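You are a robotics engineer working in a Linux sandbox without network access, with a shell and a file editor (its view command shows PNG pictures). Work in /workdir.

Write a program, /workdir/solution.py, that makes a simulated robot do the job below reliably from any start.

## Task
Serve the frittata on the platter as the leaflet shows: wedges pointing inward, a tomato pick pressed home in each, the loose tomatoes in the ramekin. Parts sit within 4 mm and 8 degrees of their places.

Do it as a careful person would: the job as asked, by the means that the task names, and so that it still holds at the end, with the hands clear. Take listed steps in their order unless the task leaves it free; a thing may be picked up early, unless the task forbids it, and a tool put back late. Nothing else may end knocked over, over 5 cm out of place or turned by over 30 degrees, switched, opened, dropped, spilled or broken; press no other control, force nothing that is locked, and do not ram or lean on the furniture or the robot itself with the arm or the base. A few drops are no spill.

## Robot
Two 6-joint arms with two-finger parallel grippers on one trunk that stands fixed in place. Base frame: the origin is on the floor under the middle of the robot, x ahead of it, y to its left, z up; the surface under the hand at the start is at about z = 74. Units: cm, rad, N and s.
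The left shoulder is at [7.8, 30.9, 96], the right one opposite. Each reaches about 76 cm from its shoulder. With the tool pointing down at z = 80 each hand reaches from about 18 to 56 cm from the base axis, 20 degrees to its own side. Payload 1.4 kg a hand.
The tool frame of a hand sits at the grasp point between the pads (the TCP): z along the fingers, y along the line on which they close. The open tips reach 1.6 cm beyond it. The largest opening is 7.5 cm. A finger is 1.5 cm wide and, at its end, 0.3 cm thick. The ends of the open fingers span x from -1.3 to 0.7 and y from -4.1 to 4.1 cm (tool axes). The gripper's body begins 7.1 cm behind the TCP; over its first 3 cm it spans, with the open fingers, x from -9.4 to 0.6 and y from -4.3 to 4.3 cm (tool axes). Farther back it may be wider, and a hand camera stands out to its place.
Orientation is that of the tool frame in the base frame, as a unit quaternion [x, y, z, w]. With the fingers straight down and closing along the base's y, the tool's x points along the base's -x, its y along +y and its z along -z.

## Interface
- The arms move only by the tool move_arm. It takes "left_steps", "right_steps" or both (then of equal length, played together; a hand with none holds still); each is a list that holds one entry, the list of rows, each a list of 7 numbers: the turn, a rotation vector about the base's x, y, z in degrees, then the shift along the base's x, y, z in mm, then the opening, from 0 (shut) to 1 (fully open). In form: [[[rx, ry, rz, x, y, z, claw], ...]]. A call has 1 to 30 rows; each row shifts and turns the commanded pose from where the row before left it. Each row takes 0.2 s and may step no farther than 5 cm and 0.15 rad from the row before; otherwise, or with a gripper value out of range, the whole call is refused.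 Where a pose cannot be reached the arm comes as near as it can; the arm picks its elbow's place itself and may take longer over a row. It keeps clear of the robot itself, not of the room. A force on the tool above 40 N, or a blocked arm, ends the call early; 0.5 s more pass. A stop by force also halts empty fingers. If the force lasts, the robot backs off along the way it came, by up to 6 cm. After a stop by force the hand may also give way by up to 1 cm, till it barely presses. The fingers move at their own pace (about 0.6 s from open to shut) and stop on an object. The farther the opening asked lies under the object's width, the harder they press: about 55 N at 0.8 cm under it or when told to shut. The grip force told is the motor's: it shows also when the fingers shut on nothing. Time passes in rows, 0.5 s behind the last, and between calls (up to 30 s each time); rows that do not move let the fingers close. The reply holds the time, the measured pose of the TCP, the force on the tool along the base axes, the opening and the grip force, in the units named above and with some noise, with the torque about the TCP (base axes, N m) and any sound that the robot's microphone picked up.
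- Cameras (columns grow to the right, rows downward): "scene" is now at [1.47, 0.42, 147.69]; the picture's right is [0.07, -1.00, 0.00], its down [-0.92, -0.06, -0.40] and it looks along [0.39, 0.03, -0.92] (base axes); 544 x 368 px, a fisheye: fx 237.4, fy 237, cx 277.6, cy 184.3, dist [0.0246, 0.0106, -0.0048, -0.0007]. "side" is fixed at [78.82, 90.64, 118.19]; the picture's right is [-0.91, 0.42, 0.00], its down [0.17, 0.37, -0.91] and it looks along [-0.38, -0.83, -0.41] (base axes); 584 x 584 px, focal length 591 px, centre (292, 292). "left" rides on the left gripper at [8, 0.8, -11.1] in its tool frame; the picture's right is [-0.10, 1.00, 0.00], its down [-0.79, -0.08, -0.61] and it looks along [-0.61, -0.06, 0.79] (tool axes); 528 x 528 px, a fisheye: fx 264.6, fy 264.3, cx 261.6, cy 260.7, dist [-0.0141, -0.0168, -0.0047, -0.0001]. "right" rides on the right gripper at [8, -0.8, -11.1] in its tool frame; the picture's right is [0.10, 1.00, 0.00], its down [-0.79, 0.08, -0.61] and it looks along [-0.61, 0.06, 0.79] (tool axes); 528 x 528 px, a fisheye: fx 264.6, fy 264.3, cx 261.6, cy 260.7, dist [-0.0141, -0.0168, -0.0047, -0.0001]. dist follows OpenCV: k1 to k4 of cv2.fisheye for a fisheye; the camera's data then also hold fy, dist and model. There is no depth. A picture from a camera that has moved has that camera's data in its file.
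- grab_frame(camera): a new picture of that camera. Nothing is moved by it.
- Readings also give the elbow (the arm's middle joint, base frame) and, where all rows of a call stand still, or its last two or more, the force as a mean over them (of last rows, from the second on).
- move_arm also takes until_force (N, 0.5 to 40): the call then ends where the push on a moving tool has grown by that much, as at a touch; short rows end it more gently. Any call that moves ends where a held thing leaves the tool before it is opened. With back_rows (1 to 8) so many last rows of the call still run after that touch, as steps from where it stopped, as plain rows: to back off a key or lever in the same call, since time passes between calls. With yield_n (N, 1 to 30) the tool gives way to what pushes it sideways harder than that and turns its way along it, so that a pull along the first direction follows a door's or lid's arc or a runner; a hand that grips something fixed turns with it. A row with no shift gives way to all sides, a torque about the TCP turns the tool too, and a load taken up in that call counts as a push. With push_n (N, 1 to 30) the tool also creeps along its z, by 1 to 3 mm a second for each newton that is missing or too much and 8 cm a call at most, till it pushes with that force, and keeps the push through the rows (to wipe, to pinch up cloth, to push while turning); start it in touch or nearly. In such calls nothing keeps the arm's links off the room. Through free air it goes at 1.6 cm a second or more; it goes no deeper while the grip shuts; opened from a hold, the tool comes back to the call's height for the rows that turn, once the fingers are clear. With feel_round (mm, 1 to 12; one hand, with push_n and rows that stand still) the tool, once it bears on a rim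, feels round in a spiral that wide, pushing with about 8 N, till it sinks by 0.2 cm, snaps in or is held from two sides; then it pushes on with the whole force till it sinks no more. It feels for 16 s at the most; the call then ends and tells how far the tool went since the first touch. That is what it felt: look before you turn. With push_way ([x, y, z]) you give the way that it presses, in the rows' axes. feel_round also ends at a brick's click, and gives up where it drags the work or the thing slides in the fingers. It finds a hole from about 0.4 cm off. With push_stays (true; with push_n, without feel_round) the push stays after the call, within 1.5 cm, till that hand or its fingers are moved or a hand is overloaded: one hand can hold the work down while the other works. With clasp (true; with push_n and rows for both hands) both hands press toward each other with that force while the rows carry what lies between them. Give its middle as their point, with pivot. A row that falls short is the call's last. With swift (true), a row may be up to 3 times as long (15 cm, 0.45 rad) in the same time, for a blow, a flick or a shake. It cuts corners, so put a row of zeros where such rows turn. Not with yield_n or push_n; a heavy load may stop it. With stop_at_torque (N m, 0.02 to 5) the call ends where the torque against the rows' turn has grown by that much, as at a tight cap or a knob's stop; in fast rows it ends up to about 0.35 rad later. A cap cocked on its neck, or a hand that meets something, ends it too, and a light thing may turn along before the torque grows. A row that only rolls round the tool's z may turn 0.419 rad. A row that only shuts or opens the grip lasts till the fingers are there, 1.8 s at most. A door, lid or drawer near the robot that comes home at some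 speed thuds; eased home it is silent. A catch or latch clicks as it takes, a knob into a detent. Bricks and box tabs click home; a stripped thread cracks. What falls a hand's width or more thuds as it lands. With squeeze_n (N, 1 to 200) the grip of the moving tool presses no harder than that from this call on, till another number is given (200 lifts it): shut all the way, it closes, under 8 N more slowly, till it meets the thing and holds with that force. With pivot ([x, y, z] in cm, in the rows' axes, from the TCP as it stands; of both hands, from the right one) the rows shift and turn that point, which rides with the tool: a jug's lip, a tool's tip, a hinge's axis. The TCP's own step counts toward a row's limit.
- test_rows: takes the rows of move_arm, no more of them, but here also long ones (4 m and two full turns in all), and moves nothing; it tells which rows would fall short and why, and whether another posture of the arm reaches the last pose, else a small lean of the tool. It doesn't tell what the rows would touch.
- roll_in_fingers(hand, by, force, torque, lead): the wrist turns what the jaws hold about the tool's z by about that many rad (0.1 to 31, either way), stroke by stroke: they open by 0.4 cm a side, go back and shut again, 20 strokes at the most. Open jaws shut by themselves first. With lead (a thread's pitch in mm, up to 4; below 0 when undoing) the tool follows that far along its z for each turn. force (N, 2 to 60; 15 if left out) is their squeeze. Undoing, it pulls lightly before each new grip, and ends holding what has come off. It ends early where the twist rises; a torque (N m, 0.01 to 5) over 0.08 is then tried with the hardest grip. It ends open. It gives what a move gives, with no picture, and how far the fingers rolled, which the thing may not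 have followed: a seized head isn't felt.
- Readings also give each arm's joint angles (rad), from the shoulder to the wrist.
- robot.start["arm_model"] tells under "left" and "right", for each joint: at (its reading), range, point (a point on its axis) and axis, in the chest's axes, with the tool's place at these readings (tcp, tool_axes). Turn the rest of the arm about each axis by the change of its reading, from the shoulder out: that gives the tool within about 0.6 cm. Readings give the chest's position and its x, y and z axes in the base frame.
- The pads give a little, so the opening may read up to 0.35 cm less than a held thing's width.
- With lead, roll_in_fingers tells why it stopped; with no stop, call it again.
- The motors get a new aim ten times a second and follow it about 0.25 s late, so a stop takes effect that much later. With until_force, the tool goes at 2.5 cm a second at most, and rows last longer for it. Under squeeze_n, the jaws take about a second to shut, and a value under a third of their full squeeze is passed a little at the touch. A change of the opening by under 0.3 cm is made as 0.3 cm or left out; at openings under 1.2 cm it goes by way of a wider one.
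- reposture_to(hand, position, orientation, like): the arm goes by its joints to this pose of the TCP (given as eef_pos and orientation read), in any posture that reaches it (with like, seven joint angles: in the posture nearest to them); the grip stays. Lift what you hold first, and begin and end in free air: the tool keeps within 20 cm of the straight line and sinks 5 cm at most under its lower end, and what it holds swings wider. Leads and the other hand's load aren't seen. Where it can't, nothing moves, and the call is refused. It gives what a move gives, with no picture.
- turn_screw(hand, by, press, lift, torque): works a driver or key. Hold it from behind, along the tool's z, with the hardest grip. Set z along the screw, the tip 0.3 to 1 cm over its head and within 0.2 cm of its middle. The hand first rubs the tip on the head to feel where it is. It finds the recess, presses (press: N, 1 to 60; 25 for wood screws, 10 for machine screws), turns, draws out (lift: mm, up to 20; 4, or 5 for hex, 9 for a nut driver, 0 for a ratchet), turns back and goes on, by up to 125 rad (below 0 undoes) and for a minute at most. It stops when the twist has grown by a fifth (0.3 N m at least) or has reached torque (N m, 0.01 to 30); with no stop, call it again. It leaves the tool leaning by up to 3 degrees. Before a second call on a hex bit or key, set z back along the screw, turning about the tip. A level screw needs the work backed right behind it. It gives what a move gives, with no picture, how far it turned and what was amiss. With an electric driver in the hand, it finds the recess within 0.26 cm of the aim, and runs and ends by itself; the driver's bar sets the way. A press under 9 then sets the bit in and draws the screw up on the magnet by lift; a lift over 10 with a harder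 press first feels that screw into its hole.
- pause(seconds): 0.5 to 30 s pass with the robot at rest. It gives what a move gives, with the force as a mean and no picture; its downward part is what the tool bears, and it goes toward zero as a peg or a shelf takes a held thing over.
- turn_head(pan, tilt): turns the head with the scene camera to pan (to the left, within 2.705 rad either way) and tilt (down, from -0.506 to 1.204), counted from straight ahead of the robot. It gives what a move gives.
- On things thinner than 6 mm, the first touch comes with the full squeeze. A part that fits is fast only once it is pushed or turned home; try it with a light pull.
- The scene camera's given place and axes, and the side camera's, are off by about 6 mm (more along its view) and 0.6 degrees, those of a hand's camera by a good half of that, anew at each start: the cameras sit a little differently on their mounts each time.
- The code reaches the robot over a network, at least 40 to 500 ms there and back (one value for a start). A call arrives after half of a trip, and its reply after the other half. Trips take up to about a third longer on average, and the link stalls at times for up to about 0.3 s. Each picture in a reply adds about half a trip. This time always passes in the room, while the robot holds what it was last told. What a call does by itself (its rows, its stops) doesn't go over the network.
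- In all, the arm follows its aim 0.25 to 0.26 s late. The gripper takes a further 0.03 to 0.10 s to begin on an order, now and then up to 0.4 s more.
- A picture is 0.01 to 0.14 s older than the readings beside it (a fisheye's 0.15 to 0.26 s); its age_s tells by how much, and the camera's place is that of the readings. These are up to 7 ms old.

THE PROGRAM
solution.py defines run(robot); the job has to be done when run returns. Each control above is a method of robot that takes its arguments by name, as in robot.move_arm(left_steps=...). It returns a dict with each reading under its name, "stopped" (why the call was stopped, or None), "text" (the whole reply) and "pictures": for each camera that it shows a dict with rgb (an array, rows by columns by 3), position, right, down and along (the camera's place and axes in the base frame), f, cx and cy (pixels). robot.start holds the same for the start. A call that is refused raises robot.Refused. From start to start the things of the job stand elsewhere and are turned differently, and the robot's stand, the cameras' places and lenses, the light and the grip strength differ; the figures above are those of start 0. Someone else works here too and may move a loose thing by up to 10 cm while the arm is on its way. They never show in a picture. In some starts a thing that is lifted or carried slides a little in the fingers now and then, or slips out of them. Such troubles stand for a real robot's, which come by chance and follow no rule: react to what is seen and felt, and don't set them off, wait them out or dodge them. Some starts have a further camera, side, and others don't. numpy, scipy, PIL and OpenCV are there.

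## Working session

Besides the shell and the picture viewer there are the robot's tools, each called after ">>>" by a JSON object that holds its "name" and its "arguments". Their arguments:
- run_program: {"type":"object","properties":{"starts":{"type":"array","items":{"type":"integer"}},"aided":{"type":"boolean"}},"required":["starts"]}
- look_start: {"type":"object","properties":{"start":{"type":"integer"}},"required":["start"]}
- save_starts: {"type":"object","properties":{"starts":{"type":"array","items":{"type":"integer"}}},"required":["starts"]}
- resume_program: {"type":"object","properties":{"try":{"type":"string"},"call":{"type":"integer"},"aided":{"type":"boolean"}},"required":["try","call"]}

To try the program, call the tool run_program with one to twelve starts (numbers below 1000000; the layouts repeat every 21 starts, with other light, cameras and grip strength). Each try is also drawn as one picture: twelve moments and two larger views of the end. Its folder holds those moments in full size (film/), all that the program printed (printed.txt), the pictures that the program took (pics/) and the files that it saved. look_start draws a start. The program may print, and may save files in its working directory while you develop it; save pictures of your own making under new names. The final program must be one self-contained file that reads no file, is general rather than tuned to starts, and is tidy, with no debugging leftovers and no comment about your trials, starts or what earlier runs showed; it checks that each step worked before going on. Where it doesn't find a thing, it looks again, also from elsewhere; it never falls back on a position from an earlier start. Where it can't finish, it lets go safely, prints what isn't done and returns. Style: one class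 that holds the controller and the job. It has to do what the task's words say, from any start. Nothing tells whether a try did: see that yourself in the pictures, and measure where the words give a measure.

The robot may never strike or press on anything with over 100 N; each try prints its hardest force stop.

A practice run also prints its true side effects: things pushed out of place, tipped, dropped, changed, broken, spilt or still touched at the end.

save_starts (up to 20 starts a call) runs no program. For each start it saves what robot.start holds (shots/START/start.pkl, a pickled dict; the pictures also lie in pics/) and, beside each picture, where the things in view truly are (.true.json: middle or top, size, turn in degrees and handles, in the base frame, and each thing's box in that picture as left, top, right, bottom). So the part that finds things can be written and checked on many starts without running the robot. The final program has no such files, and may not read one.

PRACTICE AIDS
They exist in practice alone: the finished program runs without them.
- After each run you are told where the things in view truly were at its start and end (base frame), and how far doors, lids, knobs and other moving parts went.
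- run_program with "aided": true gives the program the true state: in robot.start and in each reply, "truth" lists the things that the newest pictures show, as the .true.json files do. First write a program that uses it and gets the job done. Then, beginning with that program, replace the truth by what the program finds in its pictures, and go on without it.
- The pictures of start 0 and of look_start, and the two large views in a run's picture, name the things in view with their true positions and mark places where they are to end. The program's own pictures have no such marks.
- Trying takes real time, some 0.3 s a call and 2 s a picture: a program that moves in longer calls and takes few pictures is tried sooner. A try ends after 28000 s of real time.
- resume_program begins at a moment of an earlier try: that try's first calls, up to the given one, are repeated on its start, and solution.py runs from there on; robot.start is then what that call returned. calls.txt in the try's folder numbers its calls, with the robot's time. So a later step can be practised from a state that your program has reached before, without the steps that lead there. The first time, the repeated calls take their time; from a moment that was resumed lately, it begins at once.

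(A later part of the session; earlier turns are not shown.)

```bash
cd /workdir; cat src/c_room.py src/d_plan.py
```

```text
# ---------------------------------------------------------------- obstacles

TALL = 30.0
BODY_MIDDLE, BODY_HALF = np.array([0.0, 0.0, 80.0]), np.array([18.0, 46.5, 9.0])


def unknown_heights():
    """What is taken for granted before the survey: the room above the middle of the table is free."""
    return np.where((MAP[..., 0] > 72) | (MAP[..., 1] < -43.5), TALL, 8.0)


def strangeness(view, things):
    """For each pixel, from 0 to 1: how unlike wood its colour is, and the same with dark patches counted in."""
    yellow, red, light = np.moveaxis(view.colour - view.arm.table, -1, 0)
    coloured = np.max([-yellow / 0.14, -red / 0.07, (yellow - np.maximum(red, 0)) / 0.2, red / 0.35], 0)
    dark = cv2.morphologyEx(light, cv2.MORPH_BLACKHAT, np.ones((35, 35))) / 0.4
    known = np.zeros(light.shape, np.uint8)
    for part, frame in parts_of(things):
        cv2.fillPoly(known, [np.int32(project(view, apply(frame, outline(part, apply(inverse(frame), pos(view.eye)))[0])))], 1)
    return np.clip(2 * np.dstack([coloured, np.maximum(coloured, dark)]) - 1.3, 0, 1) * (1 - cv2.dilate(known, np.ones((5, 5))))[..., None]


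def map_heights(views, things):
    """The height of whatever else stands on the table: up to where many views see bare wood through it."""
    heights, left = np.zeros(MAP.shape[:2] + (2,)), np.ones(MAP.shape[:2], bool)
    for part, frame in parts_of(things):
        corners = (apply(frame, part.points) - MAP[0, 0])[:, 1::-1] / CELL
        left &= cv2.fillConvexPoly(np.zeros(left.shape), cv2.convexHull(np.int32(corners.round())), 1) == 0
    left = np.dstack([ndimage.binary_erosion(left, iterations=2, border_value=1)] * 2)
    blockers = parts_of(thing for thing in things if thing.kind in ("ramekin", "wedge"))
    images = [strangeness(view, things) for view in views]
    for level in np.r_[0.8:8:0.8, 9:TALL:2]:
        cells = left[..., 1].copy()
        points, covered, total, weights = MAP[cells] + level * UP, 0, 0, 1e-4
        for view, image in zip(views, images):
            pixels, seen = in_sight(view, points, blockers)
            weight = (seen / norm(points - pos(view.eye)))[:, None]
            total, weights = total + weight * sample(image, pixels), weights + weight
            covered += in_sight(view, points)[1][:, None]
        left[cells] &= np.where(covered > 1, total > 0.6 * weights, unknown_heights()[cells][:, None] > level)
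        left = ndimage.binary_opening(left, np.ones((2, 2, 1)))
        heights[left] = level + (0.8 if level < 8 else 2)
    # The robot's own body shows behind the map's near edge. What is merely dark and flat is a shadow.
    heights[:10] = heights[10]
    return np.where(heights[..., 1] > 3.5, heights[..., 1], heights[..., 0])


def distance_field(heights):
    """The distance to the nearest obstacle, up to 7 cm, in layers above the table."""
    flat = np.array([cv2.distanceTransform((heights <= z).astype(np.uint8), cv2.DIST_L2, 5) for z in np.arange(0, TALL, CELL)])
    flat = np.clip((flat - 1) * CELL, -CELL, 7)
    field = flat.copy()
    for i in range(1, int(7 / CELL)):
        field[i:] = np.minimum(field[i:], np.hypot(flat[:-i], (i - 0.5) * CELL))
    return np.moveaxis(field, 0, -1)


def room_around(scene, points):
    """The distance from points to the mapped obstacles, the robot's body, the things and the table.

    The table's top is known best of all, so it counts as a little farther off than it is.
    """
    flat = points.reshape(-1, 3)
    room = ndimage.map_coordinates(scene.field, ((flat - MAP[0, 0]) / CELL).T, order=1, mode="nearest")
    room = np.minimum(room, np.maximum(2 * (flat[:, 2] - TABLE) + 0.1, -1))
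    room = np.minimum(room, (np.abs(flat - BODY_MIDDLE) - BODY_HALF).max(1) - 1.5)
    low = np.flatnonzero(flat[:, 2] < TABLE + 11)
    for thing in scene.things:
        span = max(norm(part.middle) + part.size for part in SHAPES[thing.kind]) + 4
        near = low[norm(flat[low] - pos(thing.pose)) < span]
        room[near] = np.minimum(room[near], distance_to(thing, flat[near]))
    return room.reshape(points.shape[:-1])


def clearance(scene, arm, q, gap, load=None):
    """For each posture, the least room around the hand, the links and the points of a load, given in the tool's frame."""
    tools, (links, radii) = tool_pose(arm, q), link_spheres(arm, q)
    points, radii = [hand_points(tools, gap), links], np.r_[HAND[:, 3], radii]
    if load is not None:
        points, radii = points + [apply(tools, load)], np.r_[radii, np.zeros(len(load))]
    return (room_around(scene, np.concatenate(points, -2)) - radii).min(-1)


def arms_apart(arm, q, other, other_q):
    (mine, my_radii), (theirs, their_radii) = arm_spheres(arm, q), arm_spheres(other, other_q)
    return (norm(mine[..., :, None, :] - theirs[..., None, :, :]) - my_radii[:, None] - their_radii).min((-1, -2))


# ---------------------------------------------------------------- planning

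HOVER = 4.5
PAD = np.array([0.05, 0.0, 1.0])
FINGERTIP = np.array([0.2, 0.0, 1.3])
TILTS = deg(np.r_[-45:30:7.5, 30:66:4])
FLIPS = np.array([0, np.pi])


def strain(arm, q):
    """What speaks against postures for coming near a joint's stop; infinite beyond it."""
    room = joint_room(arm, q)
    return np.where(room < 0, np.inf, 12 * np.maximum(0.25 - room, 0) ** 2)


def crowding(room):
    return np.where(room < 0.05, np.inf, 6 * np.maximum(0.8 - room, 0) ** 2)


def entry_strain(arm, tools):
    return strain(arm, joint_angles(arm, tools)) + 0.3 * strain(arm, joint_angles(arm, shifted(tools, HOVER * UP)))


def entry_room(scene, arm, tools, gaps):
    """The least room around the hand on its way down to these poses."""
    return np.min([clearance(scene, arm, joint_angles(arm, shifted(tools, height * UP)), gaps) + 0.15 * height
                   for height in (0, 1, 2.5)], 0)


def without(scene, *things):
    return Record(things=but(scene.things, *things), field=scene.field)


def cheapest(costs, surcharge, patience=2000):
    """The index and the total of the best choice, where the surcharge is too slow to be reckoned for all."""
    order = np.argsort(costs)[:min(np.isfinite(costs).sum(), patience)]
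    best, least = None, np.inf
    for first in range(0, len(order), 100):
        chunk = order[first:first + 100]
        if costs[chunk[0]] >= least - 0.05:
            break
        totals = costs[chunk] + surcharge(chunk)
        if totals.min() < least:
            best, least = chunk[totals.argmin()], totals.min()
    return best, least


def on_its_side(thing):
    return thing.kind == "wedge" and abs(thing.pose[2, 2]) < 0.6


def tip_angle(held):
    """How far a held pick's tip points from the fingers' way toward the camera."""
    return np.arctan2(-held[..., 0, 2], -held[..., 2, 2])


def pinches_slice(held):
    """Whether fingers that close on a pick's tomato would meet the slice under it first."""
    x, y, z = np.moveaxis(apply(held, ring(1.33, -1.28, 24)), -1, 0)
    front, back = (np.interp(-z, -FINGER[:, 0], FINGER[:, i]) for i in (1, 2))
    return ((np.abs(y) > 1.1) & (z < 1.7) & (x < front + 0.1) & (x > back - 0.1)).any(-1)


def grasps(thing):
    """Poses of the tool that take hold of a thing, the openings to come with, and what speaks against each."""
    at, banks = pos(thing.pose), deg(np.arange(-32, 33, 8))
    if thing.kind == "ramekin":
        around, flip, skew, bank, tilt = grid(deg(np.arange(0, 360, 15)), FLIPS, deg([-30, -15, 0, 15, 30]), 2 * banks[2:-2], TILTS)
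        seats = pose(about(2, around) @ about(0, deg(-15)), at + 3.8 * polar(around + np.pi / 2) + 2.2 * UP)
        gaps, costs = np.full(len(tilt), 2.6), (skew / 0.3) ** 2 + (bank / 0.25) ** 2
    elif on_its_side(thing):
        flip, skew, bank, tilt = grid(FLIPS, deg([-12, 0, 12]), banks[1:-1], TILTS)
        seats = pose(about(2, heading(thing.pose[:3, 2]) + np.pi / 2), apply(thing.pose, [1.6, 0, 0]))
        gaps, costs = np.full(len(tilt), 4.4), (skew / 0.25) ** 2 + (bank / 0.22) ** 2
    elif thing.kind == "wedge":
        along, rise, spare, flip, skew, bank, tilt = grid([0.4, 1.4, 2.6], [0, 0.4], [1.3, 2.2], FLIPS, deg([-12, 0, 12]), banks[1:-1], TILTS)
        seats = thing.pose @ pose(np.eye(3), np.c_[along, 0 * along, rise - 0.1])
        gaps, costs = 3.3 + 0.56 * along + spare, (skew / 0.25) ** 2 + (bank / 0.22) ** 2 + 0.3 * (along - 1.4) ** 2 + rise
    elif thing.kind == "tomato":
        rise, gaps, flip, skew, bank, tilt = grid([0, 0.2, 0.35], [3.1, 3.9], FLIPS, deg(np.arange(-90, 90, 10)), banks, TILTS)
        seats, costs = pose(np.eye(3), at + rise[:, None] * UP), (bank / 0.4) ** 2 + (rise / 0.25) ** 2
    else:
        along, rise, narrow, flip, skew, bank, tilt = grid([0, 0.3, -2.9], [0, 0.25], [0, 0.8], FLIPS, deg(np.arange(-40, 41, 10)), banks, TILTS)
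        seats = pose(about(2, heading(thing.pose[:3, 2])), at + np.outer(along, thing.pose[:3, 2]) + rise[:, None] * UP)
        gaps, costs = np.where(along < 0, 2.3, 4.0) - narrow, (bank / 0.4) ** 2 + (rise / 0.25) ** 2 + np.where(along < 0, 6, along)
    tools = seats @ placed(tool_rotation(flip + skew, bank, tilt), PAD, np.zeros(3))
    if thing.kind == "pick":
        held = inverse(tools) @ thing.pose
        costs = costs + np.where(along < 0, (held[:, 1, 2] / 0.4) ** 2, (held[:, 1, 2] / 0.25) ** 2 + 2 * pinches_slice(held))
    return Record(tools=tools, gaps=gaps, costs=costs + 0.5 * (tilt - 0.25) ** 2)


def plan_grasp(scene, arm, thing, places=None):
    """The best grasp from which the thing can go to one of the places; with none given, a pick is to be pivoted."""
    options = grasps(thing)
    costs = options.costs + entry_strain(arm, options.tools)
    able = np.isfinite(costs)
    tools, gaps, costs = options.tools[able], options.gaps[able], costs[able]
    holds, ends = inverse(thing.pose) @ tools, tools.copy()
    if places:
        onward = np.full(len(tools), np.inf)
        for frame, cost in zip(places.frames, places.costs):
            totals = cost + strain(arm, joint_angles(arm, frame @ holds))
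            ends[totals < onward], onward = frame @ holds[totals < onward], np.minimum(onward, totals)
        costs = costs + onward
    elif thing.kind == "pick":
        held = inverse(holds)
        costs[(tip_angle(held) < deg(40)) | (np.abs(held[:, 1, 2]) > 0.3) | (norm(pos(held) - PAD) > 0.6)] = np.inf

    def surcharge(k):
        after = crowding(entry_room(without(scene, thing), arm, ends[k], gaps[k]) + 0.1) if places else 0
        return crowding(entry_room(scene, arm, tools[k], gaps[k])) + after

    best, cost = cheapest(costs, surcharge)
    return None if best is None else Record(arm=arm, thing=thing, tool=tools[best], gap=gaps[best], cost=cost)


def plan_release(scene, arm, places):
    """The best of the places for what the hand holds, and how wide to open there."""
    choice, spare = grid(np.arange(len(places.frames)), [1.8, 1.2, 0.7])
    tools = places.frames[choice] @ inverse(arm.held)
    costs = places.costs[choice] + entry_strain(arm, tools) + 0.5 * (1.8 - spare) ** 2
    costs += 0.7 * np.abs(joint_angles(arm, shifted(tools, HOVER * UP)) - arm.reading).max(1)
    best, cost = cheapest(costs, lambda k: crowding(entry_room(scene, arm, tools[k], arm.gap + spare[k]) + 0.1))
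    return None if best is None else Record(frame=places.frames[choice[best]], gap=arm.gap + spare[best], cost=cost)


def on_platter(platter, angle, radius, height):
    return platter.pose @ pose(about(2, angle), radius * polar(angle) + height * UP)


def slots(platter):
    return on_platter(platter, (np.arange(6) + 0.5) * SECTOR, WEDGE_PLACE, FLOOR + 1.3)


def ramekin_places(platter):
    return Record(frames=on_platter(platter, deg(np.arange(0.0, 360, 10)), 0, FLOOR), costs=np.zeros(36))


def tomato_places(arm, platter, ramekin, tomatoes):
    """Places in the ramekin beside the tomatoes there: the leaflet's square, from the far side, and as low as can be."""
    angle, drop = grid(deg(np.arange(0, 360, 15)), [0.1, 0.5, 0.9, 1.3, 1.8])
    spots = pos(ramekin.pose) + 1.75 * polar(angle + heading(platter.pose[:3, 0])) + (1.58 + drop[:, None]) * UP
    costs = 0.6 * drop ** 2 + 2 * np.sin(2 * angle) ** 2 - 0.15 * (norm(spots[:, :2] - arm.base[:2]) - norm(pos(ramekin.pose)[:2] - arm.base[:2]))
    for tomato in tomatoes:
        away = spots - pos(tomato.pose)
        costs += np.where(norm(away) < 2.4, np.inf, 4 * np.maximum(2.5 - norm(away[:, :2]), 0) ** 2)
    spot, yaw, bank, tilt = grid(np.flatnonzero(np.isfinite(costs)), deg(np.arange(-60, 61, 20)), deg([-15, 0, 15]), deg(np.arange(10, 46, 7)))
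    rotations = tool_rotation(heading(pos(ramekin.pose) - arm.base) + yaw, bank, tilt)
    return Record(frames=pose(rotations @ rot(arm.held), spots[spot]), costs=costs[spot] + bank ** 2)


def levelled(thing):
    """The rotation nearest to the thing's in which it lies at rest."""
    axis = thing.pose[:3, 2]
    if thing.kind == "pick":
        return turn_between(axis, polar(heading(axis)) - 0.08 * UP) @ rot(thing.pose)
    if on_its_side(thing):
        faces = SHAPES["wedge"][0].planes[:, :3] @ rot(thing.pose).T
        return turn_between(faces[faces[:, 2].argmin()], -UP) @ rot(thing.pose)
    return turn_between(axis, UP * np.sign(axis[2])) @ rot(thing.pose)


def spare_places(scene, arm, user, thing):
    """Free places on the table where an arm can lay a thing so that it is handy for the arm that is to use it."""
    x, y = grid(np.arange(27, 50, 2.0), np.arange(-36, 46, 2.0))
    spots, scene = np.c_[x, y, TABLE + 0 * x], without(scene, thing)
    room = room_around(scene, spots[:, None] + np.vstack([ring(0, 2, 1), ring(2.8, 2, 8), ring(5.5, 2, 16)])).min(1)
    costs = np.where(room < 1.5, np.inf, 0.5 * (4.1 - room) ** 2) + 0.02 * norm(spots - pos(thing.pose))
    for base in (arm.base, user.base):
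        costs += (np.maximum(np.abs(norm(spots[:, :2] - base[:2]) - 38) - 4, 0) / 4) ** 2
    for platter in (other for other in scene.things if other.kind == "platter"):
        costs += (np.maximum(25 - norm(spots - pos(platter.pose)), 0) / 2) ** 2
    best = np.argsort(costs)[:9:4]
    spot, yaw, askew = grid(best, deg(np.arange(0, 360, 15)), [0, 1])
    rotations = about(2, yaw) @ np.array([levelled(thing), rot(thing.pose)])[askew]
    points = np.vstack([part.points for part in SHAPES[thing.kind]])
    frames = pose(rotations, spots[spot] + (0.03 - (rotations[:, 2] @ points.T).min(1))[:, None] * UP)
    # Wedges are best taken from behind, picks from beyond their tip.
    axis = {"wedge": -rotations[:, :, 0], "pick": rotations[:, :, 2]}.get(thing.kind)
    off = 0 if axis is None else wrap(heading(axis) - heading(spots[spot] - user.base))
    return Record(frames=frames, costs=costs[spot] - costs[best[0]] + 2 * off ** 2 + 8 * askew)


def plan_shove(scene, arm, wedge):
    """A push with the shut fingertips that topples a wedge off its side, or swings its tip round to where it can be taken."""
    if on_its_side(wedge):
        up = np.sign(wedge.pose[2, 1])
        after = wedge.pose @ pose(about(0, up * np.pi / 2), [0, -1.0 * up, -3.1])
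        pushes = [([2.6, 1.3 * up, 3.0], [2.6, 1.3 * up, -2.2], pose(about(2, heading(after[:3, 0])), pos(after)))]
    else:
        pushes = [([-2.6, 2.6 * side, 0.1], [-2.6, -2.8 * side, 0.1], wedge.pose @ placed(about(2, side * deg(35)), [2.7, 0, 0], [2.7, 0, 0]))
                  for side in (1, -1)]
    yaw, bank, tilt = grid(heading(pos(wedge.pose) - arm.base) + deg(np.arange(-90, 91, 15)), deg([-30, -15, 0, 15, 30]), TILTS)
    plans = []
    for start, end, after in pushes:
        starts, ends = (placed(tool_rotation(yaw, bank, tilt), FINGERTIP, apply(wedge.pose, point)) for point in (start, end))
        off = wrap(heading(after[:3, 0]) - heading(pos(after) - arm.base), np.pi)
        costs = entry_strain(arm, starts) + entry_strain(arm, ends) + bank ** 2 + 0.5 * tilt ** 2 + 2 * off ** 2
        best, cost = cheapest(costs, lambda k: crowding(entry_room(scene, arm, starts[k], 0.0))
                              + crowding(entry_room(without(scene, wedge), arm, ends[k], 0.0)))
        if best is not None:
            plans.append(Record(start=starts[best], end=ends[best], after=after, cost=cost))
    return min(plans, key=lambda plan: plan.cost, default=None)


def turning(platter, goal, angle, steps):
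    """Poses of the platter on its way to a place, turning by an angle."""
    return pose(about(2, steps * angle) @ rot(platter.pose), pos(platter.pose) + np.outer(steps, goal - pos(platter.pose)))


RIM_GAP = 2.0


def rim_grips(scene, arm, platter, frames):
    """The best pinches on the rim with which the hand can follow the platter through these poses."""
    around, flip, lean, tilt = grid(deg(np.arange(0, 360, 3)), FLIPS, deg([10, 20, 30]), deg(np.arange(-40, 41, 10)))
    seats = pose(about(2, around - np.pi / 2) @ about(0, -lean), 14.12 * polar(around) + 1.03 * UP)
    grips = seats @ placed(tool_rotation(flip, 0 * flip, tilt), FINGERTIP, np.zeros(3))
    costs = np.max([entry_strain(arm, frame @ grips) for frame in frames], 0) + 3 * (lean - 0.45) ** 2 + tilt ** 2
    order = np.argsort(costs)[:min(np.isfinite(costs).sum(), 900)]
    grips, costs = grips[order], costs[order]
    aside = without(scene, platter, *(thing for thing in scene.things if thing.home))
    rooms = [entry_room(scene, arm, frames[0] @ grips, RIM_GAP)] + [entry_room(aside, arm, frame @ grips, RIM_GAP) for frame in frames[1:]]
    costs = costs + crowding(np.min(rooms, 0) + 0.15)
    order = np.argsort(costs)[:min(np.isfinite(costs).sum(), 120)]
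    return grips[order], costs[order]


def plan_turn(scene, arms, platter, frames):
    """A pinch on the rim for each hand, in the platter's frame: far apart, and clear of each other."""
    (lefts, left_costs), (rights, right_costs) = (rim_grips(scene, arm, platter, frames) for arm in arms)
    i, j = grid(np.arange(len(lefts)), np.arange(len(rights)))
    costs = left_costs[i] + right_costs[j] + (np.maximum(26 - norm(pos(lefts[i]) - pos(rights[j])), 0) / 7) ** 2

    def surcharge(k):
        left, right = joint_angles(arms[0], frames[:, None] @ lefts[i[k]]), joint_angles(arms[1], frames[:, None] @ rights[j[k]])
        return crowding(arms_apart(arms[0], left, arms[1], right).min(0) - 2.5)

    best, _ = cheapest(costs, surcharge, 15000)
    return None if best is None else [lefts[i[best]], rights[j[best]]]


PEG = np.array([0.1, 0.0, 0.7])
PEG_RADIUS = 3.1
# A pick is turned in the fingers until its tip leans by this much from their way.
TIP_ANGLE = deg(30)


def peg_poses(tool, held, rotation, angles, back=0.0):
    """Poses of the helping hand whose shut fingertips lie across the stick of a held pick at these angles."""
    offsets = PEG_RADIUS * np.stack([np.sin(angles), np.full(len(angles), -held[1, 2]), np.cos(angles)], -1)
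    return placed(rotation, PEG + back * UP, apply(tool, pos(held) + offsets))


def plan_pivot(scene, arm, helper):
    """Where the two hands meet to turn a pick: the holding hand's pose and the helping hand's rotation."""
    spots = np.stack(grid(np.arange(34, 45, 2), np.arange(-16, 1, 2), TABLE + np.arange(8, 15)), -1)
    yaw = heading(spots - helper.base)
    tools = placed(tool_rotation(yaw + np.pi / 2, 0 * yaw, deg(10) + 0 * yaw), PAD, spots)
    rotations = about(2, yaw) @ about(1, deg(-65)) @ about(2, -np.pi / 2) @ DOWNWARD
    pegs = joint_angles(helper, np.array([peg_poses(tool, arm.held, rotation, deg([150, 90, 30])) for tool, rotation in zip(tools, rotations)]))
    q = joint_angles(arm, tools)
    costs = strain(arm, q) + strain(helper, pegs).max(1) + 0.15 * spots[:, 2] + 0.004 * norm(spots[:, :2] - [41, -6]) ** 2
    swept = PAD + np.vstack([ring(4, 0, 12)[:, [0, 2, 1]]])
    best, _ = cheapest(costs, lambda k: crowding(np.minimum(clearance(scene, arm, q[k], arm.gap, swept),
                                                            clearance(scene, helper, pegs[k], 0.0).min(1)) - 1.5))
    if best is None:
        raise RuntimeError("no room to turn the pick")
    return tools[best], rotations[best]


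def pick_places(wedge, held):
    """Poses of a held pick that stands pressed home in a wedge."""
    upright = turn_between(held[:3, 2], UP) @ rot(held)
    return Record(frames=pose(about(2, deg(np.arange(0, 360, 6))) @ upright, apply(wedge.pose, PICK_SEAT)), costs=np.zeros(60))


def load_points(arm):
    """The corners of what the hand holds, in the tool's frame."""
    if arm.load:
        return apply(arm.held, np.vstack([part.points[::1 + len(part.points) // 20] for part in SHAPES[arm.load.kind]]))
    return None


def detours(arm, start, goal):
    """Lists of postures that end at the goal: the direct way first, then higher ones and ones nearer to the robot."""
    def lifted(q, up, back):
        return joint_angles(arm, shifted(tool_pose(arm, q), up * UP - back * polar(q[0])))

    yield [goal]
    for up, back in ((3, 0), (6, 0), (6, 6), (12, 4), (16, 14)):
        yield [lifted((start + goal) / 2, up, back), goal]
        yield [lifted(start, up, back), lifted(goal, up, back), goal]
        yield [lifted(start, up, back), lifted((start + goal) / 2, up + 3, back + 8), lifted(goal, up, back), goal]


def viewpoint(scene, arm, point, earlier=(), wanted=UP, distances=(6, 10)):
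    """A posture from which the hand's camera looks at a point, from another side than the earlier views did."""
    yaw, bank, tilt, aside, ahead = grid(heading(point - arm.base) + deg(np.arange(-100, 101, 20)), deg([-30, -15, 0, 15, 30]),
                                         deg(np.arange(-30, 46, 15)), [2.5, 7], distances)
    tools = placed(tool_rotation(yaw, bank, tilt), np.c_[aside, 0 * aside, ahead], point)
    q, sights = joint_angles(arm, tools), unit(pos(tools @ arm.seat) - point)
    costs = 4 * (1 - sights @ wanted) + 0.3 * np.abs(q - arm.reading).max(1) + 0.05 * ahead + strain(arm, q)
    for view in earlier:
        costs += 3 * np.exp(-(norm(sights - unit(pos(view.eye) - point)) / 0.45) ** 2)
    best, _ = cheapest(costs, lambda k: crowding(clearance(scene, arm, q[k], FULL_GAP, load_points(arm)) - 1.2))
    if best is None:
        raise RuntimeError("no place to look from")
    return q[best]


def in_place(things, platter, thing, tolerance):
    """Whether a thing is where the leaflet shows it."""
    served = [other for other in things if other.home]
    if thing.kind == "tomato":
        spots = [apply(inverse(other.pose), pos(thing.pose)) for other in served if other.kind == "ramekin"]
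        return any(norm(spot[:2]) < 2.8 and spot[2] < 2.6 for spot in spots)
    if thing.kind == "pick":
        return any(norm(apply(other.pose, PICK_SEAT) - pos(thing.pose)) < 0.5 for other in served if other.kind == "wedge") and thing.pose[2, 2] > 0.9
    places = slots(platter) if thing.kind == "wedge" else ramekin_places(platter).frames
    errors = np.array([twist_to(place, thing.pose) for place in places])
    return bool(((norm(errors[:, 3:5]) < tolerance) & (np.abs(errors[:, 5]) < 0.4) & (norm(errors[:, :3]) < deg(6))).any())


def over_platter(platter, thing):
    points = np.vstack([apply(thing.pose, part.points) for part in SHAPES[thing.kind]])
    return distance_to(platter, points).min() < 0.4 or norm(points[:, :2] - platter.pose[:2, 3]).min() < 14
```

```bash
cd /workdir; cat src/e_motion.py src/f_look.py
```

```text
# ---------------------------------------------------------------- the controller and the job

HOME = {"left": pose(DOWNWARD, [29, 36, 97]), "right": pose(DOWNWARD, [29, -29, 97])}
# Postures of the survey: the TCP's place, then yaw, bank and tilt in degrees.
SURVEY = {
    "right": [(33, -33, 100, 15, -10, 35), (40, -9, 90, 15, 40, 45), (44, 2, 89, -25, -5, 40), (33, -22, 88, -40, 0, 0),
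              (57, -27, 89, 0, -10, 30), (59, -31, 89, 5, -5, 20), (55, -11, 88, 75, 10, 40), (33, 1, 89, 70, -10, 15),
              (48, -33, 91, 70, -10, -25), (48, -22, 87, 110, 0, -20), (33, -34, 88, 50, -10, -15)],
    "left": [(37, 46, 92, 10, 5, 10), (42, 8, 88, 0, -15, 45), (42, 9, 89, 65, 0, -20), (38, 18, 87, 40, 0, -25),
             (57, 20, 90, -20, -35, 30), (54, 40, 98, 0, -5, 25), (49, 42, 93, -25, -20, 30), (30, 46, 92, 0, -30, 35),
             (41, 22, 89, -75, 40, 45), (54, 40, 90, -80, 15, -25), (48, -1, 95, -90, 20, 10)],
}
ORDER = ("ramekin", "tomato", "wedge", "pick")
# The directions from the platter's middle in which the left arm lays wedges and the right arm sets picks.
WEDGE_BEARING, PICK_BEARING = deg(150.0), deg(210.0)
PATIENCE = 14
SQUEEZES = {"ramekin": 20, "tomato": 3, "wedge": 3, "pick": 3}


def survey_poses(arm):
    return [pose(tool_rotation(*deg(row[3:])), row[:3]) for row in SURVEY[arm.name]]


class FrittataServer:
    """Drives both arms and does the job. A step that goes wrong raises RuntimeError and is tried anew."""

    def __init__(self, robot):
        self.robot, self.reply = robot, robot.start
        self.left, self.right = self.arms = [read_arm(robot.start, hand) for hand in HANDS]
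        for arm in self.arms:
            arm.command = read_angles(arm, self.read_pose(arm))
            arm.seat = inverse(self.read_pose(arm)) @ camera_pose(robot.start["pictures"][arm.name])
            arm.way, arm.claw, arm.load, arm.held, arm.grip = np.zeros(6), 1.0, None, None, 0.0
            arm.lag, arm.lag_doubt = np.r_[LAG_MEAN.ravel(), np.zeros(6)], np.diag(np.r_[LAG_SPREAD, 2, 2, 2, 6, 6, 6] ** 2)
        self.take(robot.start)
        self.scene = Record(things=[], field=distance_field(unknown_heights()))
        self.platter, self.origin, self.lost = None, None, []
        self.troubled, self.failures = False, Counter()

    # ------------------------------------------------------------ readings and commands

    def read_pose(self, arm):
        return pose(Rotation.from_quat(self.reply[arm.name + "_orientation"]).as_matrix(), self.reply[arm.name + "_eef_pos"])

    def take(self, reply):
        self.reply = reply
        for arm in self.arms:
            arm.reading, arm.gap = read_angles(arm, self.read_pose(arm)), reply[arm.name + "_finger_gap"]

    def other(self, arm):
        return self.right if arm is self.left else self.left

    def send(self, arms, commands, still=1, **options):
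        """Plays a list of commanded joint angles for each arm; tells whether all of it ran."""
        paths = [np.clip([arm.command, *path], np.maximum(arm.low, [-9, -9, 0.05, -9, -9, -9]) + 0.005,
                         arm.high - 0.005) for arm, path in zip(arms, commands)]
        coarse = [tool_pose(arm, path) for arm, path in zip(arms, paths)]
        times = []
        for i in range(len(paths[0]) - 1):
            twists = np.array([twist_to(poses[i], poses[i + 1]) for poses in coarse])
            count = int(max(norm(twists[:, :3]).max() / 0.125, norm(twists[:, 3:]).max() / 4)) + 1
            times += list(i + np.arange(1, count + 1) / count)
        rows = {}
        for arm, path in zip(arms, paths):
            fine = np.stack([np.interp(times, np.arange(len(path)), joint) for joint in path.T], -1)
            poses = tool_pose(arm, np.vstack([arm.command, fine]))
            steps = [twist_to(a, b) for a, b in zip(poses, poses[1:])] + [np.zeros(6)] * still
            rows[arm.name + "_steps"] = [np.r_[np.degrees(s[:3]), 10 * s[3:], arm.claw].tolist() for s in steps]
            arm.command = path[-1] if times else arm.command
        for first in range(0, len(times) + still, 30):
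            self.take(self.robot.move_arm(**{key: [value[first:first + 30]] for key, value in rows.items()}, **options))
            if self.reply["stopped"] or "out of reach" in self.reply["text"]:
                self.lose_track(arms)
                return False
        return True

    def lose_track(self, arms):
        """After a stop the robot counts its rows from where the hand is."""
        for arm in self.arms if self.reply["stopped"] else arms:
            arm.command = arm.reading
            arm.lag[24:] = 0
            arm.lag_doubt[24:], arm.lag_doubt[:, 24:] = 0, 0
            arm.lag_doubt[24:, 24:] = np.diag([2, 2, 2, 6, 6, 6]) ** 2 * (1 if self.reply["stopped"] else 25)

    def follow(self, arms, paths, touching=False, **options):
        """Leads the arms through true joint angles, with commands that allow for their flaws and their friction."""
        commands, ways = [], []
        for arm, path in zip(arms, paths):
            at, way, steps = true_angles(arm), np.zeros(6), []
            idle = arm.command - arm.reading - lag_terms(arm, arm.reading, way) @ arm.lag / 1e3
            for goal in path:
                moving = np.abs(goal - at) > 0.002
                way, at = np.where(moving, np.sign(goal - at), way), np.where(moving, goal, at)
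                reading = at
                for _ in range(2):
                    reading = reading + at - true_angles(arm, reading, np.where(way, way, arm.way))
                steps.append(reading + lag_terms(arm, reading, way) @ arm.lag / 1e3 + np.where(way, 0, idle))
            commands.append(steps)
            ways.append(way)
        arrived = self.send(arms, commands, **options)
        for arm, way in zip(arms, ways):
            arm.way = np.where(way, way, arm.way)
            if arrived and not touching and way.any():
                self.learn_lag(arm, way)
        if not arrived:
            raise RuntimeError(self.reply["stopped"] or "a pose was out of reach")

    @staticmethod
    def learn_lag(arm, way):
        """A Kalman step on how far the joints that moved trail their command."""
        terms = lag_terms(arm, arm.reading, way)[way != 0]
        surprise = (arm.command - arm.reading)[way != 0] * 1e3 - terms @ arm.lag
        arm.lag_doubt[24:, 24:] += np.diag([0.02] * 3 + [0.3] * 3)
        spread = terms @ arm.lag_doubt @ terms.T + 6 * np.eye(len(terms))
        if surprise @ np.linalg.solve(spread, surprise) > 60:
            arm.lag_doubt[24:, 24:] += np.diag([20] * 3 + [50] * 3) ** 2
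            spread = terms @ arm.lag_doubt @ terms.T + 6 * np.eye(len(terms))
        gain = arm.lag_doubt @ terms.T @ np.linalg.inv(spread)
        arm.lag += gain @ surprise
        arm.lag_doubt -= gain @ terms @ arm.lag_doubt

    def fingers(self, arms, gap, squeeze=20):
        for arm in arms:
            arm.claw = min(gap / FULL_GAP, 1.0)
        for _ in range(1 if gap else 2):
            self.send(arms, [[] for _ in arms], squeeze_n=squeeze)

    def relax(self, arms):
        """Takes the push out of arms that were sent farther than they got."""
        self.send(arms, [[arm.reading + lag_terms(arm, arm.reading, np.zeros(6)) @ arm.lag / 1e3] for arm in arms])

    # ------------------------------------------------------------ moves

    def swing(self, arm, *stations):
        """Goes through postures by the joints."""
        arm.slack = np.zeros(6)
        path, pace = [true_angles(arm)], 0.06 if arm.load else 0.09
        for station in stations:
            start = path[-1]
            path += [start + t * (station - start) for t in eased(int(4 + np.abs(station - start).max() / pace))]
        self.follow([arm], [path[1:]])

    def line(self, arm, goal, pace=1.2, **options):
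        """Leads the tool straight to a pose."""
        start = true_pose(arm)
        twist = twist_to(start, goal)
        count = int(max(6, 2 + norm(twist[3:]) / pace, 2 + norm(twist[:3]) / 0.06))
        self.follow([arm], [joint_angles(arm, np.array([nudged(start, t * twist) for t in eased(count)]))], **options)

    def settle(self, arm, goal, tolerance=0.12, point=PAD, tries=4, **options):
        """Brings a point of the tool to where it is in this pose, with less heed to its height."""
        for _ in range(tries):
            q = true_angles(arm)
            lack = norm((apply(goal, point) - apply(tool_pose(arm, q), point)) * [1, 1, 0.5])
            step = trim(arm, q, goal, point)
            if lack < tolerance or not step.any():
                return
            if lack > 0.6:
                self.line(arm, goal, **options)
            else:
                self.follow([arm], [q + np.outer(eased(6), step)], **options)

    def descend(self, arm, goal, height=1.6):
        self.settle(arm, shifted(goal, height * UP), 0.2, tries=2)
        self.settle(arm, goal)

    def rise(self, arm, height=HOVER):
        self.line(arm, shifted(true_pose(arm), height * UP), touching=True)

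    def hover(self, arm, goal):
        self.travel(arm, joint_angles(arm, shifted(goal, HOVER * UP)))

    def travel(self, arm, goal):
        """Goes to a posture by the first of several ways that keeps clear of everything."""
        start, other, load = true_angles(arm), self.other(arm), load_points(arm)
        gap = arm.gap if arm.load else arm.claw * FULL_GAP
        needed = min(1.5, clearance(self.scene, arm, np.array([start, goal]), gap, load).min() - 0.15)
        for stations in detours(arm, start, goal):
            path = np.vstack([np.linspace(a, b, int(3 + np.abs(b - a).max() / 0.03)) for a, b in zip([start] + stations, stations)])
            if clearance(self.scene, arm, path, gap, load).min() >= needed and joint_room(arm, path).min() > -0.15:
                if arms_apart(arm, path, other, true_angles(other)).min() < min(2, arms_apart(arm, start, other, true_angles(other)) - 0.5):
                    self.park(other)
                return self.swing(arm, *stations)
        raise RuntimeError("no free way for the %s arm" % arm.name)

    def park(self, arm):
        if norm(pos(true_pose(arm)) - pos(HOME[arm.name])) > 3:
            self.travel(arm, joint_angles(arm, HOME[arm.name]))

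    # ------------------------------------------------------------ looking

    def all(self, *kinds, home=None):
        return [thing for thing in self.scene.things if thing.kind in kinds and home in (None, thing.home)]

    def look(self, arm):
        view = make_view(self.robot.grab_frame(camera=arm.name)["pictures"][arm.name], arm, self.other(arm))
        arm.reading = view.reading
        return view

    def survey(self):
        """Looks over the whole table, finds the things, maps all else and calibrates the arms."""
        views, things = [], self.scene.things
        for arm in self.arms:
            if things:
                self.park(arm)
            self.swing(arm, joint_angles(arm, HOME[arm.name]))
        for shift in (0, 3, -3)[:1 if things else 3]:
            for arm in self.arms:
                for tool in survey_poses(arm):
                    self.swing(arm, joint_angles(arm, shifted(tool, [-abs(shift), shift, abs(shift)])))
                    views.append(self.look(arm))
                self.swing(arm, joint_angles(arm, HOME[arm.name]))
                arm.table = table_colour([view for view in views if view.arm is arm])
            things[:] = still_there(views, things)
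            make_out(views, things, self.arms)
            if not any(missing(things, kind) for kind in COUNTS):
                break
        for arm in self.arms:
            arm.flaw_mean, arm.flaw_hold = arm.flaws, 1e6 * np.diag(FLAW_SPREAD ** -2)
        if not self.all("platter"):
            raise RuntimeError("the platter was not found")
        self.platter, self.lost = self.all("platter")[0], []
        align_ribs(views, self.platter, but(things, self.platter))
        self.scene.field = distance_field(map_heights(views, things))
        return views

    def lose(self, thing):
        self.scene.things = but(self.scene.things, thing)
        self.lost.append(thing)

    def seek(self, thing):
        """Looks for a lost thing around its last place, and then over the whole table."""
        point, views = np.r_[thing.pose[:2, 3], TABLE + 1], []
        arm = min(self.arms, key=lambda arm: norm(point - arm.base))
        for count in range(5 if thing.kind != "platter" else 0):
            self.travel(arm, viewpoint(self.scene, arm, point, views, distances=(8, 12) if count < 3 else (14, 18)))
            views.append(self.look(arm))
            if count in (2, 4):
                self.scene.things += find_things(views, self.scene.things)
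                if not missing(self.scene.things, thing.kind):
                    return
        self.survey()

    def move_platter(self, frame):
        for thing in self.all(*COUNTS, home=True):
            thing.pose = frame @ inverse(self.platter.pose) @ thing.pose
        self.platter.pose = frame

    def observe(self, arm, focus=(), loose=(), reach=30):
        """Takes a picture where the hand is, and fits what it holds, the things in focus and the hand's own place to it."""
        view, others = self.look(arm), []
        if arm.load:
            arm.load.pose = view.tool @ arm.held
            adjust([view], [tie(arm.load, 0.08, 0.08, 0.15, 0.15)], (6, 3, 1.5), reach=16)
            arm.held, others = inverse(view.tool) @ arm.load.pose, [arm.load]
        self.refit([view], focus, loose, others, reach)
        arm.slack = view.slack
        return view

    def refit(self, views, focus=(), loose=(), others=(), reach=30):
        """Fits the things in focus anew, of which the loose ones may be a little off; those around them are landmarks."""
        things = self.scene.things
        near = [thing for thing in things if among(thing, focus) or any(
            norm(pos(thing.pose) - pos(view.tool)) < 14 + 1.5 * SHAPES[thing.kind][0].size for view in views)]
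        before = [thing.pose for thing in near]
        for thing in loose:
            adjust(views, [let_rest(thing)], (5, 2.5), [*others, *but(things, thing)], reach)
        adjust(views, [hold_still(thing, among(thing, loose)) for thing in near], (4, 2, 1.2), [*others, *but(things, *near)],
               arms=[arm for arm in self.arms if any(view.arm is arm for view in views)])
        if among(self.platter, focus):
            align_ribs(views, self.platter, [*others, *but(things, self.platter)], 12 if among(self.platter, loose) else 3)
        after, gone = [thing.pose for thing in near], [thing for thing in focus if vanished(thing, things)]
        for thing, frame in zip(near, before):
            thing.pose = frame
        for thing in gone:
            if reach < 30 or not among(thing, loose):
                return self.refit(views, focus, [*but(loose, thing), thing], others)
            self.lose(thing)
            raise RuntimeError("the %s is not where it was" % thing.kind)
        for thing, frame in sorted(zip(near, after), key=lambda pair: pair[0] is not self.platter):
            if among(thing, [*loose, self.platter]) and among(thing, focus) and thing.due > 16:
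                if thing is self.platter:
                    self.move_platter(frame)
                thing.pose = frame

    def inspect(self, arm, thing, count=2):
        """Looks at a thing from several sides and fits its pose anew."""
        views = []
        for _ in range(count):
            self.travel(arm, viewpoint(self.scene, arm, pos(thing.pose), views))
            views.append(self.look(arm))
        self.refit(views, [thing], [thing])
        return views
```

```bash
cd /workdir; cat src/g_handle.py src/h_job.py
```

```text
    # ------------------------------------------------------------ handling things

    def take_up(self, grasp):
        """Looks at the thing from above its grasp, goes down, grips it and lifts it."""
        arm, thing, planned = grasp.arm, grasp.thing, grasp.thing.pose
        arm.claw, thing.tries = grasp.gap / FULL_GAP, thing.tries + 1
        self.hover(arm, grasp.tool)
        self.observe(arm, [thing], [thing])
        tool = shifted(grasp.tool, pos(thing.pose) - pos(planned))
        if norm(twist_to(planned, thing.pose) * [5, 5, 5, 1, 1, 1]) > 1.2:
            raise RuntimeError("the %s has shifted" % thing.kind)
        self.descend(arm, tool)
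        self.fingers([arm], 0, SQUEEZES[thing.kind])
        if not grasp.gap - 3.3 < arm.gap < grasp.gap - 0.25 or (grasp.gap > 2.4 and arm.gap < 0.15):
            raise RuntimeError("the grip on the %s failed" % thing.kind)
        self.observe(arm, [thing], [thing], 12)
        arm.load, arm.held, arm.grip, thing.home = thing, inverse(true_pose(arm)) @ thing.pose, arm.gap, False
        self.scene.things = but(self.scene.things, thing)
        self.rise(arm)

    def choose_release(self, arm, places):
        arm.load.pose = true_pose(arm) @ arm.held
        release = plan_release(self.scene, arm, places())
        if release is None:
            raise RuntimeError("the %s cannot be set down as it is held" % arm.load.kind)
        return release

    def set_down(self, arm, places, focus=()):
        """Sets what the hand holds on the best of the places, which a function lists, and looks where it came to lie."""
        thing = arm.load
        for _ in range(3):
            release = self.choose_release(arm, places)
            if norm(twist_to(true_pose(arm), shifted(release.frame @ inverse(arm.held), HOVER * UP)) * [6, 6, 6, 1, 1, 1]) < 2:
                break
            self.hover(arm, release.frame @ inverse(arm.held))
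            self.observe(arm, focus)
        local = inverse(self.platter.pose) @ release.frame

        def goal(height):
            return shifted(self.platter.pose @ local @ inverse(arm.held), height * UP)

        self.line(arm, goal(1.5))
        if focus:
            self.observe(arm, focus)
        self.settle(arm, goal(0.6), 0.15, pos(arm.held), 2)
        self.line(arm, goal(-0.1), touching=True)
        self.settle(arm, goal(-0.1), 0.15, pos(arm.held), 3, touching=True)
        self.let_go(arm, release.gap)
        thing.pose = shifted(thing.pose, -fall(thing) * UP)
        self.observe(arm, [*focus, thing], [thing], 12)

    def let_go(self, arm, gap):
        arm.load.pose = true_pose(arm) @ arm.held
        self.scene.things.append(arm.load)
        arm.load = None
        self.fingers([arm], gap)
        self.rise(arm)

    def lay_aside(self, arm, user):
        arm.load.laid_aside, arm.load.tries = True, arm.load.tries - 1
        self.set_down(arm, lambda: spare_places(self.scene, arm, user, arm.load))

    def shove(self, arm, wedge, push):
        arm.claw = 0.0
        self.hover(arm, push.start)
        self.observe(arm, [wedge], [wedge])
        self.descend(arm, push.start)
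        self.line(arm, push.end, 0.4, touching=True)
        self.line(arm, shifted(true_pose(arm), 0.8 * unit(pos(push.start) - pos(push.end)) + 0.5 * UP), touching=True)
        self.rise(arm)
        wedge.pose = push.after
        self.lose(wedge)

    def turn_platter(self, sectors):
        """Both hands pinch the rim and turn the platter by one sector, one way or the other."""
        angle = sectors * SECTOR + wrap(heading(self.origin[:3, 0]) - heading(self.platter.pose[:3, 0]), SECTOR)
        grips = plan_turn(self.scene, self.arms, self.platter, turning(self.platter, pos(self.origin), angle, np.linspace(0, 1, 5)))
        if grips is None:
            raise RuntimeError("the rim cannot be pinched")
        for arm in self.arms:
            arm.claw = RIM_GAP / FULL_GAP
        for arm, grip in zip(self.arms, grips):
            self.hover(arm, self.platter.pose @ grip)
        for arm, grip in zip(self.arms, grips):
            self.hover(arm, self.platter.pose @ grip)
            self.observe(arm, [self.platter])
            self.descend(arm, self.platter.pose @ grip)
        self.fingers(self.arms, 0, 30)
        if not all(0.15 < arm.gap < 1.4 for arm in self.arms):
            raise RuntimeError("a hand missed the rim")
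        grips = [inverse(self.platter.pose) @ true_pose(arm) for arm in self.arms]
        goal = turning(self.platter, pos(self.origin), angle, np.ones(1))[0]
        aim = nudged(goal, np.r_[0.06 * angle * UP, 0, 0, 0])
        try:
            for count in (22, 6, 6):
                frames = turning(self.platter, pos(aim), twist_to(self.platter.pose, aim)[2], eased(count))
                self.follow(self.arms, [joint_angles(arm, frames @ grip) for arm, grip in zip(self.arms, grips)], touching=True)
                self.follow_pinches(grips)
                lack = twist_to(self.platter.pose, goal)
                if norm(lack * [0, 0, 14, 1, 1, 0]) < 0.6:
                    break
                aim = nudged(aim, lack)
        finally:
            self.follow_pinches(grips)
            self.relax(self.arms)
            self.fingers(self.arms, RIM_GAP)
            for arm in self.arms:
                self.rise(arm)
            self.observe(self.left, [self.platter], [self.platter])

    def follow_pinches(self, grips):
        """Moves the model of the platter to where the hands that pinch its rim have brought it."""
        were = np.array([apply(self.platter.pose @ grip, PAD) for grip in grips])
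        are = np.array([apply(true_pose(arm), PAD) for arm in self.arms])
        motion = placed(about(2, heading(are[1] - are[0]) - heading(were[1] - were[0])), were.mean(0) * [1, 1, 0], are.mean(0) * [1, 1, 0])
        self.move_platter(motion @ self.platter.pose)

    def pivot(self, arm):
        """While one hand holds a pick lightly by its tomato, a fingertip of the other swings its stick downward."""
        helper = self.other(arm)
        tool, rotation = plan_pivot(self.scene, arm, helper)
        self.travel(arm, joint_angles(arm, tool))
        self.observe(arm)
        helper.claw, aim = 0.0, TIP_ANGLE + deg(15)
        for _ in range(3):
            tool, first = true_pose(arm), tip_angle(arm.held) + deg(35)
            self.travel(helper, joint_angles(helper, peg_poses(tool, arm.held, rotation, np.array([first]), 9.0)[0]))
            self.settle(helper, peg_poses(tool, arm.held, rotation, np.array([first]), 2.5)[0], 0.25, tries=2)
            sweep = np.linspace(first, aim, int(3 + (first - aim) / 0.1))
            path = [peg_poses(tool, arm.held, rotation, sweep[:1], back) for back in (1.6, 0.8, 0.2)]
            self.follow([helper], [joint_angles(helper, np.concatenate(path + [peg_poses(tool, arm.held, rotation, sweep)]))], touching=True)
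            path = [peg_poses(tool, arm.held, rotation, sweep[-1:] + deg(12), back) for back in (0, 1, 2.5, 4.5, 7, 9)]
            self.follow([helper], [joint_angles(helper, np.concatenate(path))], touching=True)
            arm.held = pose(about(1, TIP_ANGLE - tip_angle(arm.held)) @ rot(arm.held), pos(arm.held))
            self.observe(arm)
            if tip_angle(arm.held) < TIP_ANGLE + deg(10):
                break
            aim -= tip_angle(arm.held) - TIP_ANGLE
        self.fingers([arm], 0, 22)

    def press(self, arm, force):
        """Adds a downward push at the tip of the held pick; the joints give way as far as it loads them."""
        give = jacobian(arm, arm.reading, apply(arm.held, PICK_TIP))[:3].T @ (-force * UP) / STIFFNESS
        return self.send([arm], [[arm.command + give * step for step in (0.25, 0.5, 0.75, 1)]], still=2)

    def pierce(self, arm, wedge):
        """Leads the held pick into the hole of a wedge and presses it home."""
        pick = arm.load
        self.hover(arm, shifted(self.choose_release(arm, lambda: pick_places(wedge, arm.held)).frame @ inverse(arm.held), 1.5 * UP))
        self.observe(arm, [wedge], [wedge])
        release = self.choose_release(arm, lambda: pick_places(wedge, arm.held))

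        def goal(height):
            upright = turn_between(rot(true_pose(arm)) @ arm.held[:3, 2], UP) @ rot(true_pose(arm))
            return placed(upright, pos(arm.held), apply(wedge.pose, PICK_SEAT) + height * UP)

        self.line(arm, shifted(release.frame @ inverse(arm.held), 3.0 * UP))
        self.observe(arm, [wedge], [wedge])
        self.settle(arm, goal(2.5), 0.1, apply(arm.held, PICK_TIP))
        self.line(arm, goal(-0.1), 0.5, touching=True)
        if apply(true_pose(arm), pos(arm.held))[2] > apply(wedge.pose, PICK_SEAT)[2] + 1.2:
            raise RuntimeError("the pick missed the hole")
        for _ in range(7):
            self.press(arm, 5)
            if "snap" in self.reply["text"] or self.reply["stopped"]:
                break
        snapped = "snap" in self.reply["text"]
        self.relax([arm])
        if not snapped:
            raise RuntimeError("the pick did not go home")
        self.let_go(arm, release.gap)
        pick.pose, pick.home = wedge.pose @ pose(np.eye(3), PICK_SEAT), True
        self.observe(arm, [wedge, self.platter])

    # ------------------------------------------------------------ the job

    def best_grasp(self, arm, things, places, limit):
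        """A good grasp on one of the things, the nearest first; `places` tells for each where it is to go."""
        options = []
        for thing in things:
            grasp = plan_grasp(self.scene, arm, thing, places(thing))
            if grasp and grasp.cost < limit:
                grasp.cost += 1.5 * thing.tries
                options.append(grasp)
                if grasp.cost < 1.5:
                    break
        return min(options, key=lambda grasp: grasp.cost, default=None)

    def fetch(self, arm, kind, places):
        """Takes up a thing of this kind; where none can be taken as it lies, makes one handier and returns nothing."""
        things = sorted(self.all(kind, home=False), key=lambda thing: norm(pos(thing.pose) - pos(self.platter.pose)))
        strays = [thing for thing in things if over_platter(self.platter, thing)]
        things = strays or things
        grasp = self.best_grasp(arm, [thing for thing in things if not on_its_side(thing)], lambda thing: places, 7)
        if grasp is None:
            return self.make_handy(arm, things)
        self.take_up(grasp)
        return grasp.thing

    def make_handy(self, user, things):
        """Moves one of the things to a free place near the arm that is to use it, or else gives one a push."""
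        for thing in things:
            if on_its_side(thing) and thing.laid_aside:
                return self.topple(user, thing)
        for arm in (user, self.other(user)):
            grasp = self.best_grasp(arm, things, lambda thing: spare_places(self.scene, arm, user, thing), 20)
            if grasp:
                self.take_up(grasp)
                return self.lay_aside(arm, user)
        for thing in things:
            if on_its_side(thing):
                return self.topple(user, thing)
            push = plan_shove(self.scene, user, thing) if thing.kind == "wedge" else None
            if push:
                return self.shove(user, thing, push)
        raise RuntimeError("no %s can be reached" % things[0].kind)

    def topple(self, arm, wedge):
        """Finds the face of a wedge that has the hole, and pushes the wedge over so that this face is up."""
        faces, views = [wedge.pose, wedge.pose @ pose(about(0, np.pi), np.zeros(3))], []
        for face in faces:
            self.travel(arm, viewpoint(self.scene, arm, apply(face, HOLE), (), unit(face[:3, 2] + 0.6 * UP), (4, 7)))
            views.append(self.look(arm))
        self.refit(views, [wedge], [wedge])
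        faces = [make_thing("wedge", wedge.pose @ pose(about(0, angle), np.zeros(3))) for angle in FLIPS]
        wedge.pose = max(faces, key=lambda face: hole_depth(views, face, but(self.scene.things, wedge))).pose
        push = plan_shove(self.scene, arm, wedge)
        if push is None:
            raise RuntimeError("a wedge cannot be pushed off its side")
        self.shove(arm, wedge, push)

    def clear_platter(self, spared=None):
        """Takes one thing away that lies on or against the platter out of turn; tells whether there was any."""
        for thing in self.all(*ORDER, home=False):
            if thing.kind != spared and over_platter(self.platter, thing) and thing.tries < 4:
                thing.tries += 1
                self.make_handy(self.left if thing.kind == "wedge" else self.right, [thing])
                return True
        return False

    def advance(self, sectors):
        if not self.clear_platter():
            self.turn_platter(sectors)

    def serve_ramekin(self):
        if self.fetch(self.right, "ramekin", ramekin_places(self.platter)):
            self.set_down(self.right, lambda: ramekin_places(self.platter), [self.platter])

    def serve_tomato(self):
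        ramekin = self.all("ramekin", home=True)[0]
        if self.fetch(self.right, "tomato", None):
            self.set_down(self.right, lambda: tomato_places(self.right, self.platter, ramekin, self.all("tomato")), [ramekin])

    def serve_wedge(self):
        def places():
            frames = slots(self.platter)
            return Record(frames=frames[[np.argmax(frames[:, :3, 0] @ polar(WEDGE_BEARING))]], costs=np.zeros(1))

        if any(norm(pos(wedge.pose) - pos(places().frames[0])) < 2 for wedge in self.all("wedge", home=True)):
            self.advance(1)
        elif self.fetch(self.left, "wedge", places()):
            self.set_down(self.left, places, [self.platter])

    def bare_wedges(self):
        return [wedge for wedge in self.all("wedge", home=True)
                if all(norm(pos(pick.pose) - pos(wedge.pose)) > 4 for pick in self.all("pick", home=True))]

    def serve_pick(self):
        arm = self.right
        wedges = [wedge for wedge in self.bare_wedges() if wedge.pose[:3, 0] @ polar(PICK_BEARING) > 0.25]
        if not wedges:
            self.advance(1)
        elif self.fetch(arm, "pick", None):
            wedge = max(wedges, key=lambda wedge: norm(pos(wedge.pose) - arm.base))
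            self.pivot(arm)
            self.pierce(arm, wedge)

    def turns_left(self):
        """By how many sectors the platter has to be turned to stand as it did at the start."""
        return round(wrap(heading(self.origin[:3, 0]) - heading(self.platter.pose[:3, 0])) / SECTOR)

    def next_step(self):
        """The name of the first thing that is still to be done and has not failed too often, and the method for it."""
        for kind in ORDER:
            for thing in self.all(kind, home=False):
                thing.home = in_place(self.scene.things, self.platter, thing, 0.2 + 0.04 * thing.tries)
        ready = {"ramekin": True, "tomato": self.all("ramekin", home=True), "wedge": True, "pick": self.bare_wedges()}
        for kind in ORDER:
            if self.all(kind, home=False) and ready[kind] and self.failures[kind] < PATIENCE:
                return kind, lambda: self.clear_platter(kind) or getattr(self, "serve_" + kind)()
        if self.turns_left() and self.failures["platter"] < PATIENCE:
            return "platter", lambda: self.advance(np.sign(self.turns_left()))
        return None, None

    def recover(self):
        """Frees the hands after a step went wrong, and looks for whatever got lost."""
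        for arm in self.arms:
            if arm.load and arm.gap < arm.grip - 0.6:
                arm.load.pose = true_pose(arm) @ arm.held
                self.lost.append(arm.load)
                arm.load = None
            if not arm.load and arm.claw == 0 and arm.gap > 0.1:
                self.fingers([arm], arm.gap + 1.4)
            if clearance(self.scene, arm, true_angles(arm)[None], arm.gap, load_points(arm))[0] < 1.5:
                self.rise(arm)
        for arm in self.arms:
            if arm.load:
                self.lay_aside(arm, arm)
        while self.lost:
            thing = self.lost.pop()
            if missing(self.scene.things, thing.kind):
                self.seek(thing)

    def step(self):
        """Does the next step; tells whether there was one."""
        name = "recovery"
        try:
            if self.failures[name] < PATIENCE and (self.troubled or self.lost):
                self.recover()
            self.troubled = False
            name, action = self.next_step()
            if name:
                action()
        except RuntimeError as trouble:
            print("trying again:", trouble)
            self.failures[name] += 1
            self.troubled = True
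        return name is not None

    def begin(self):
        self.survey()
        self.origin = self.platter.pose
```

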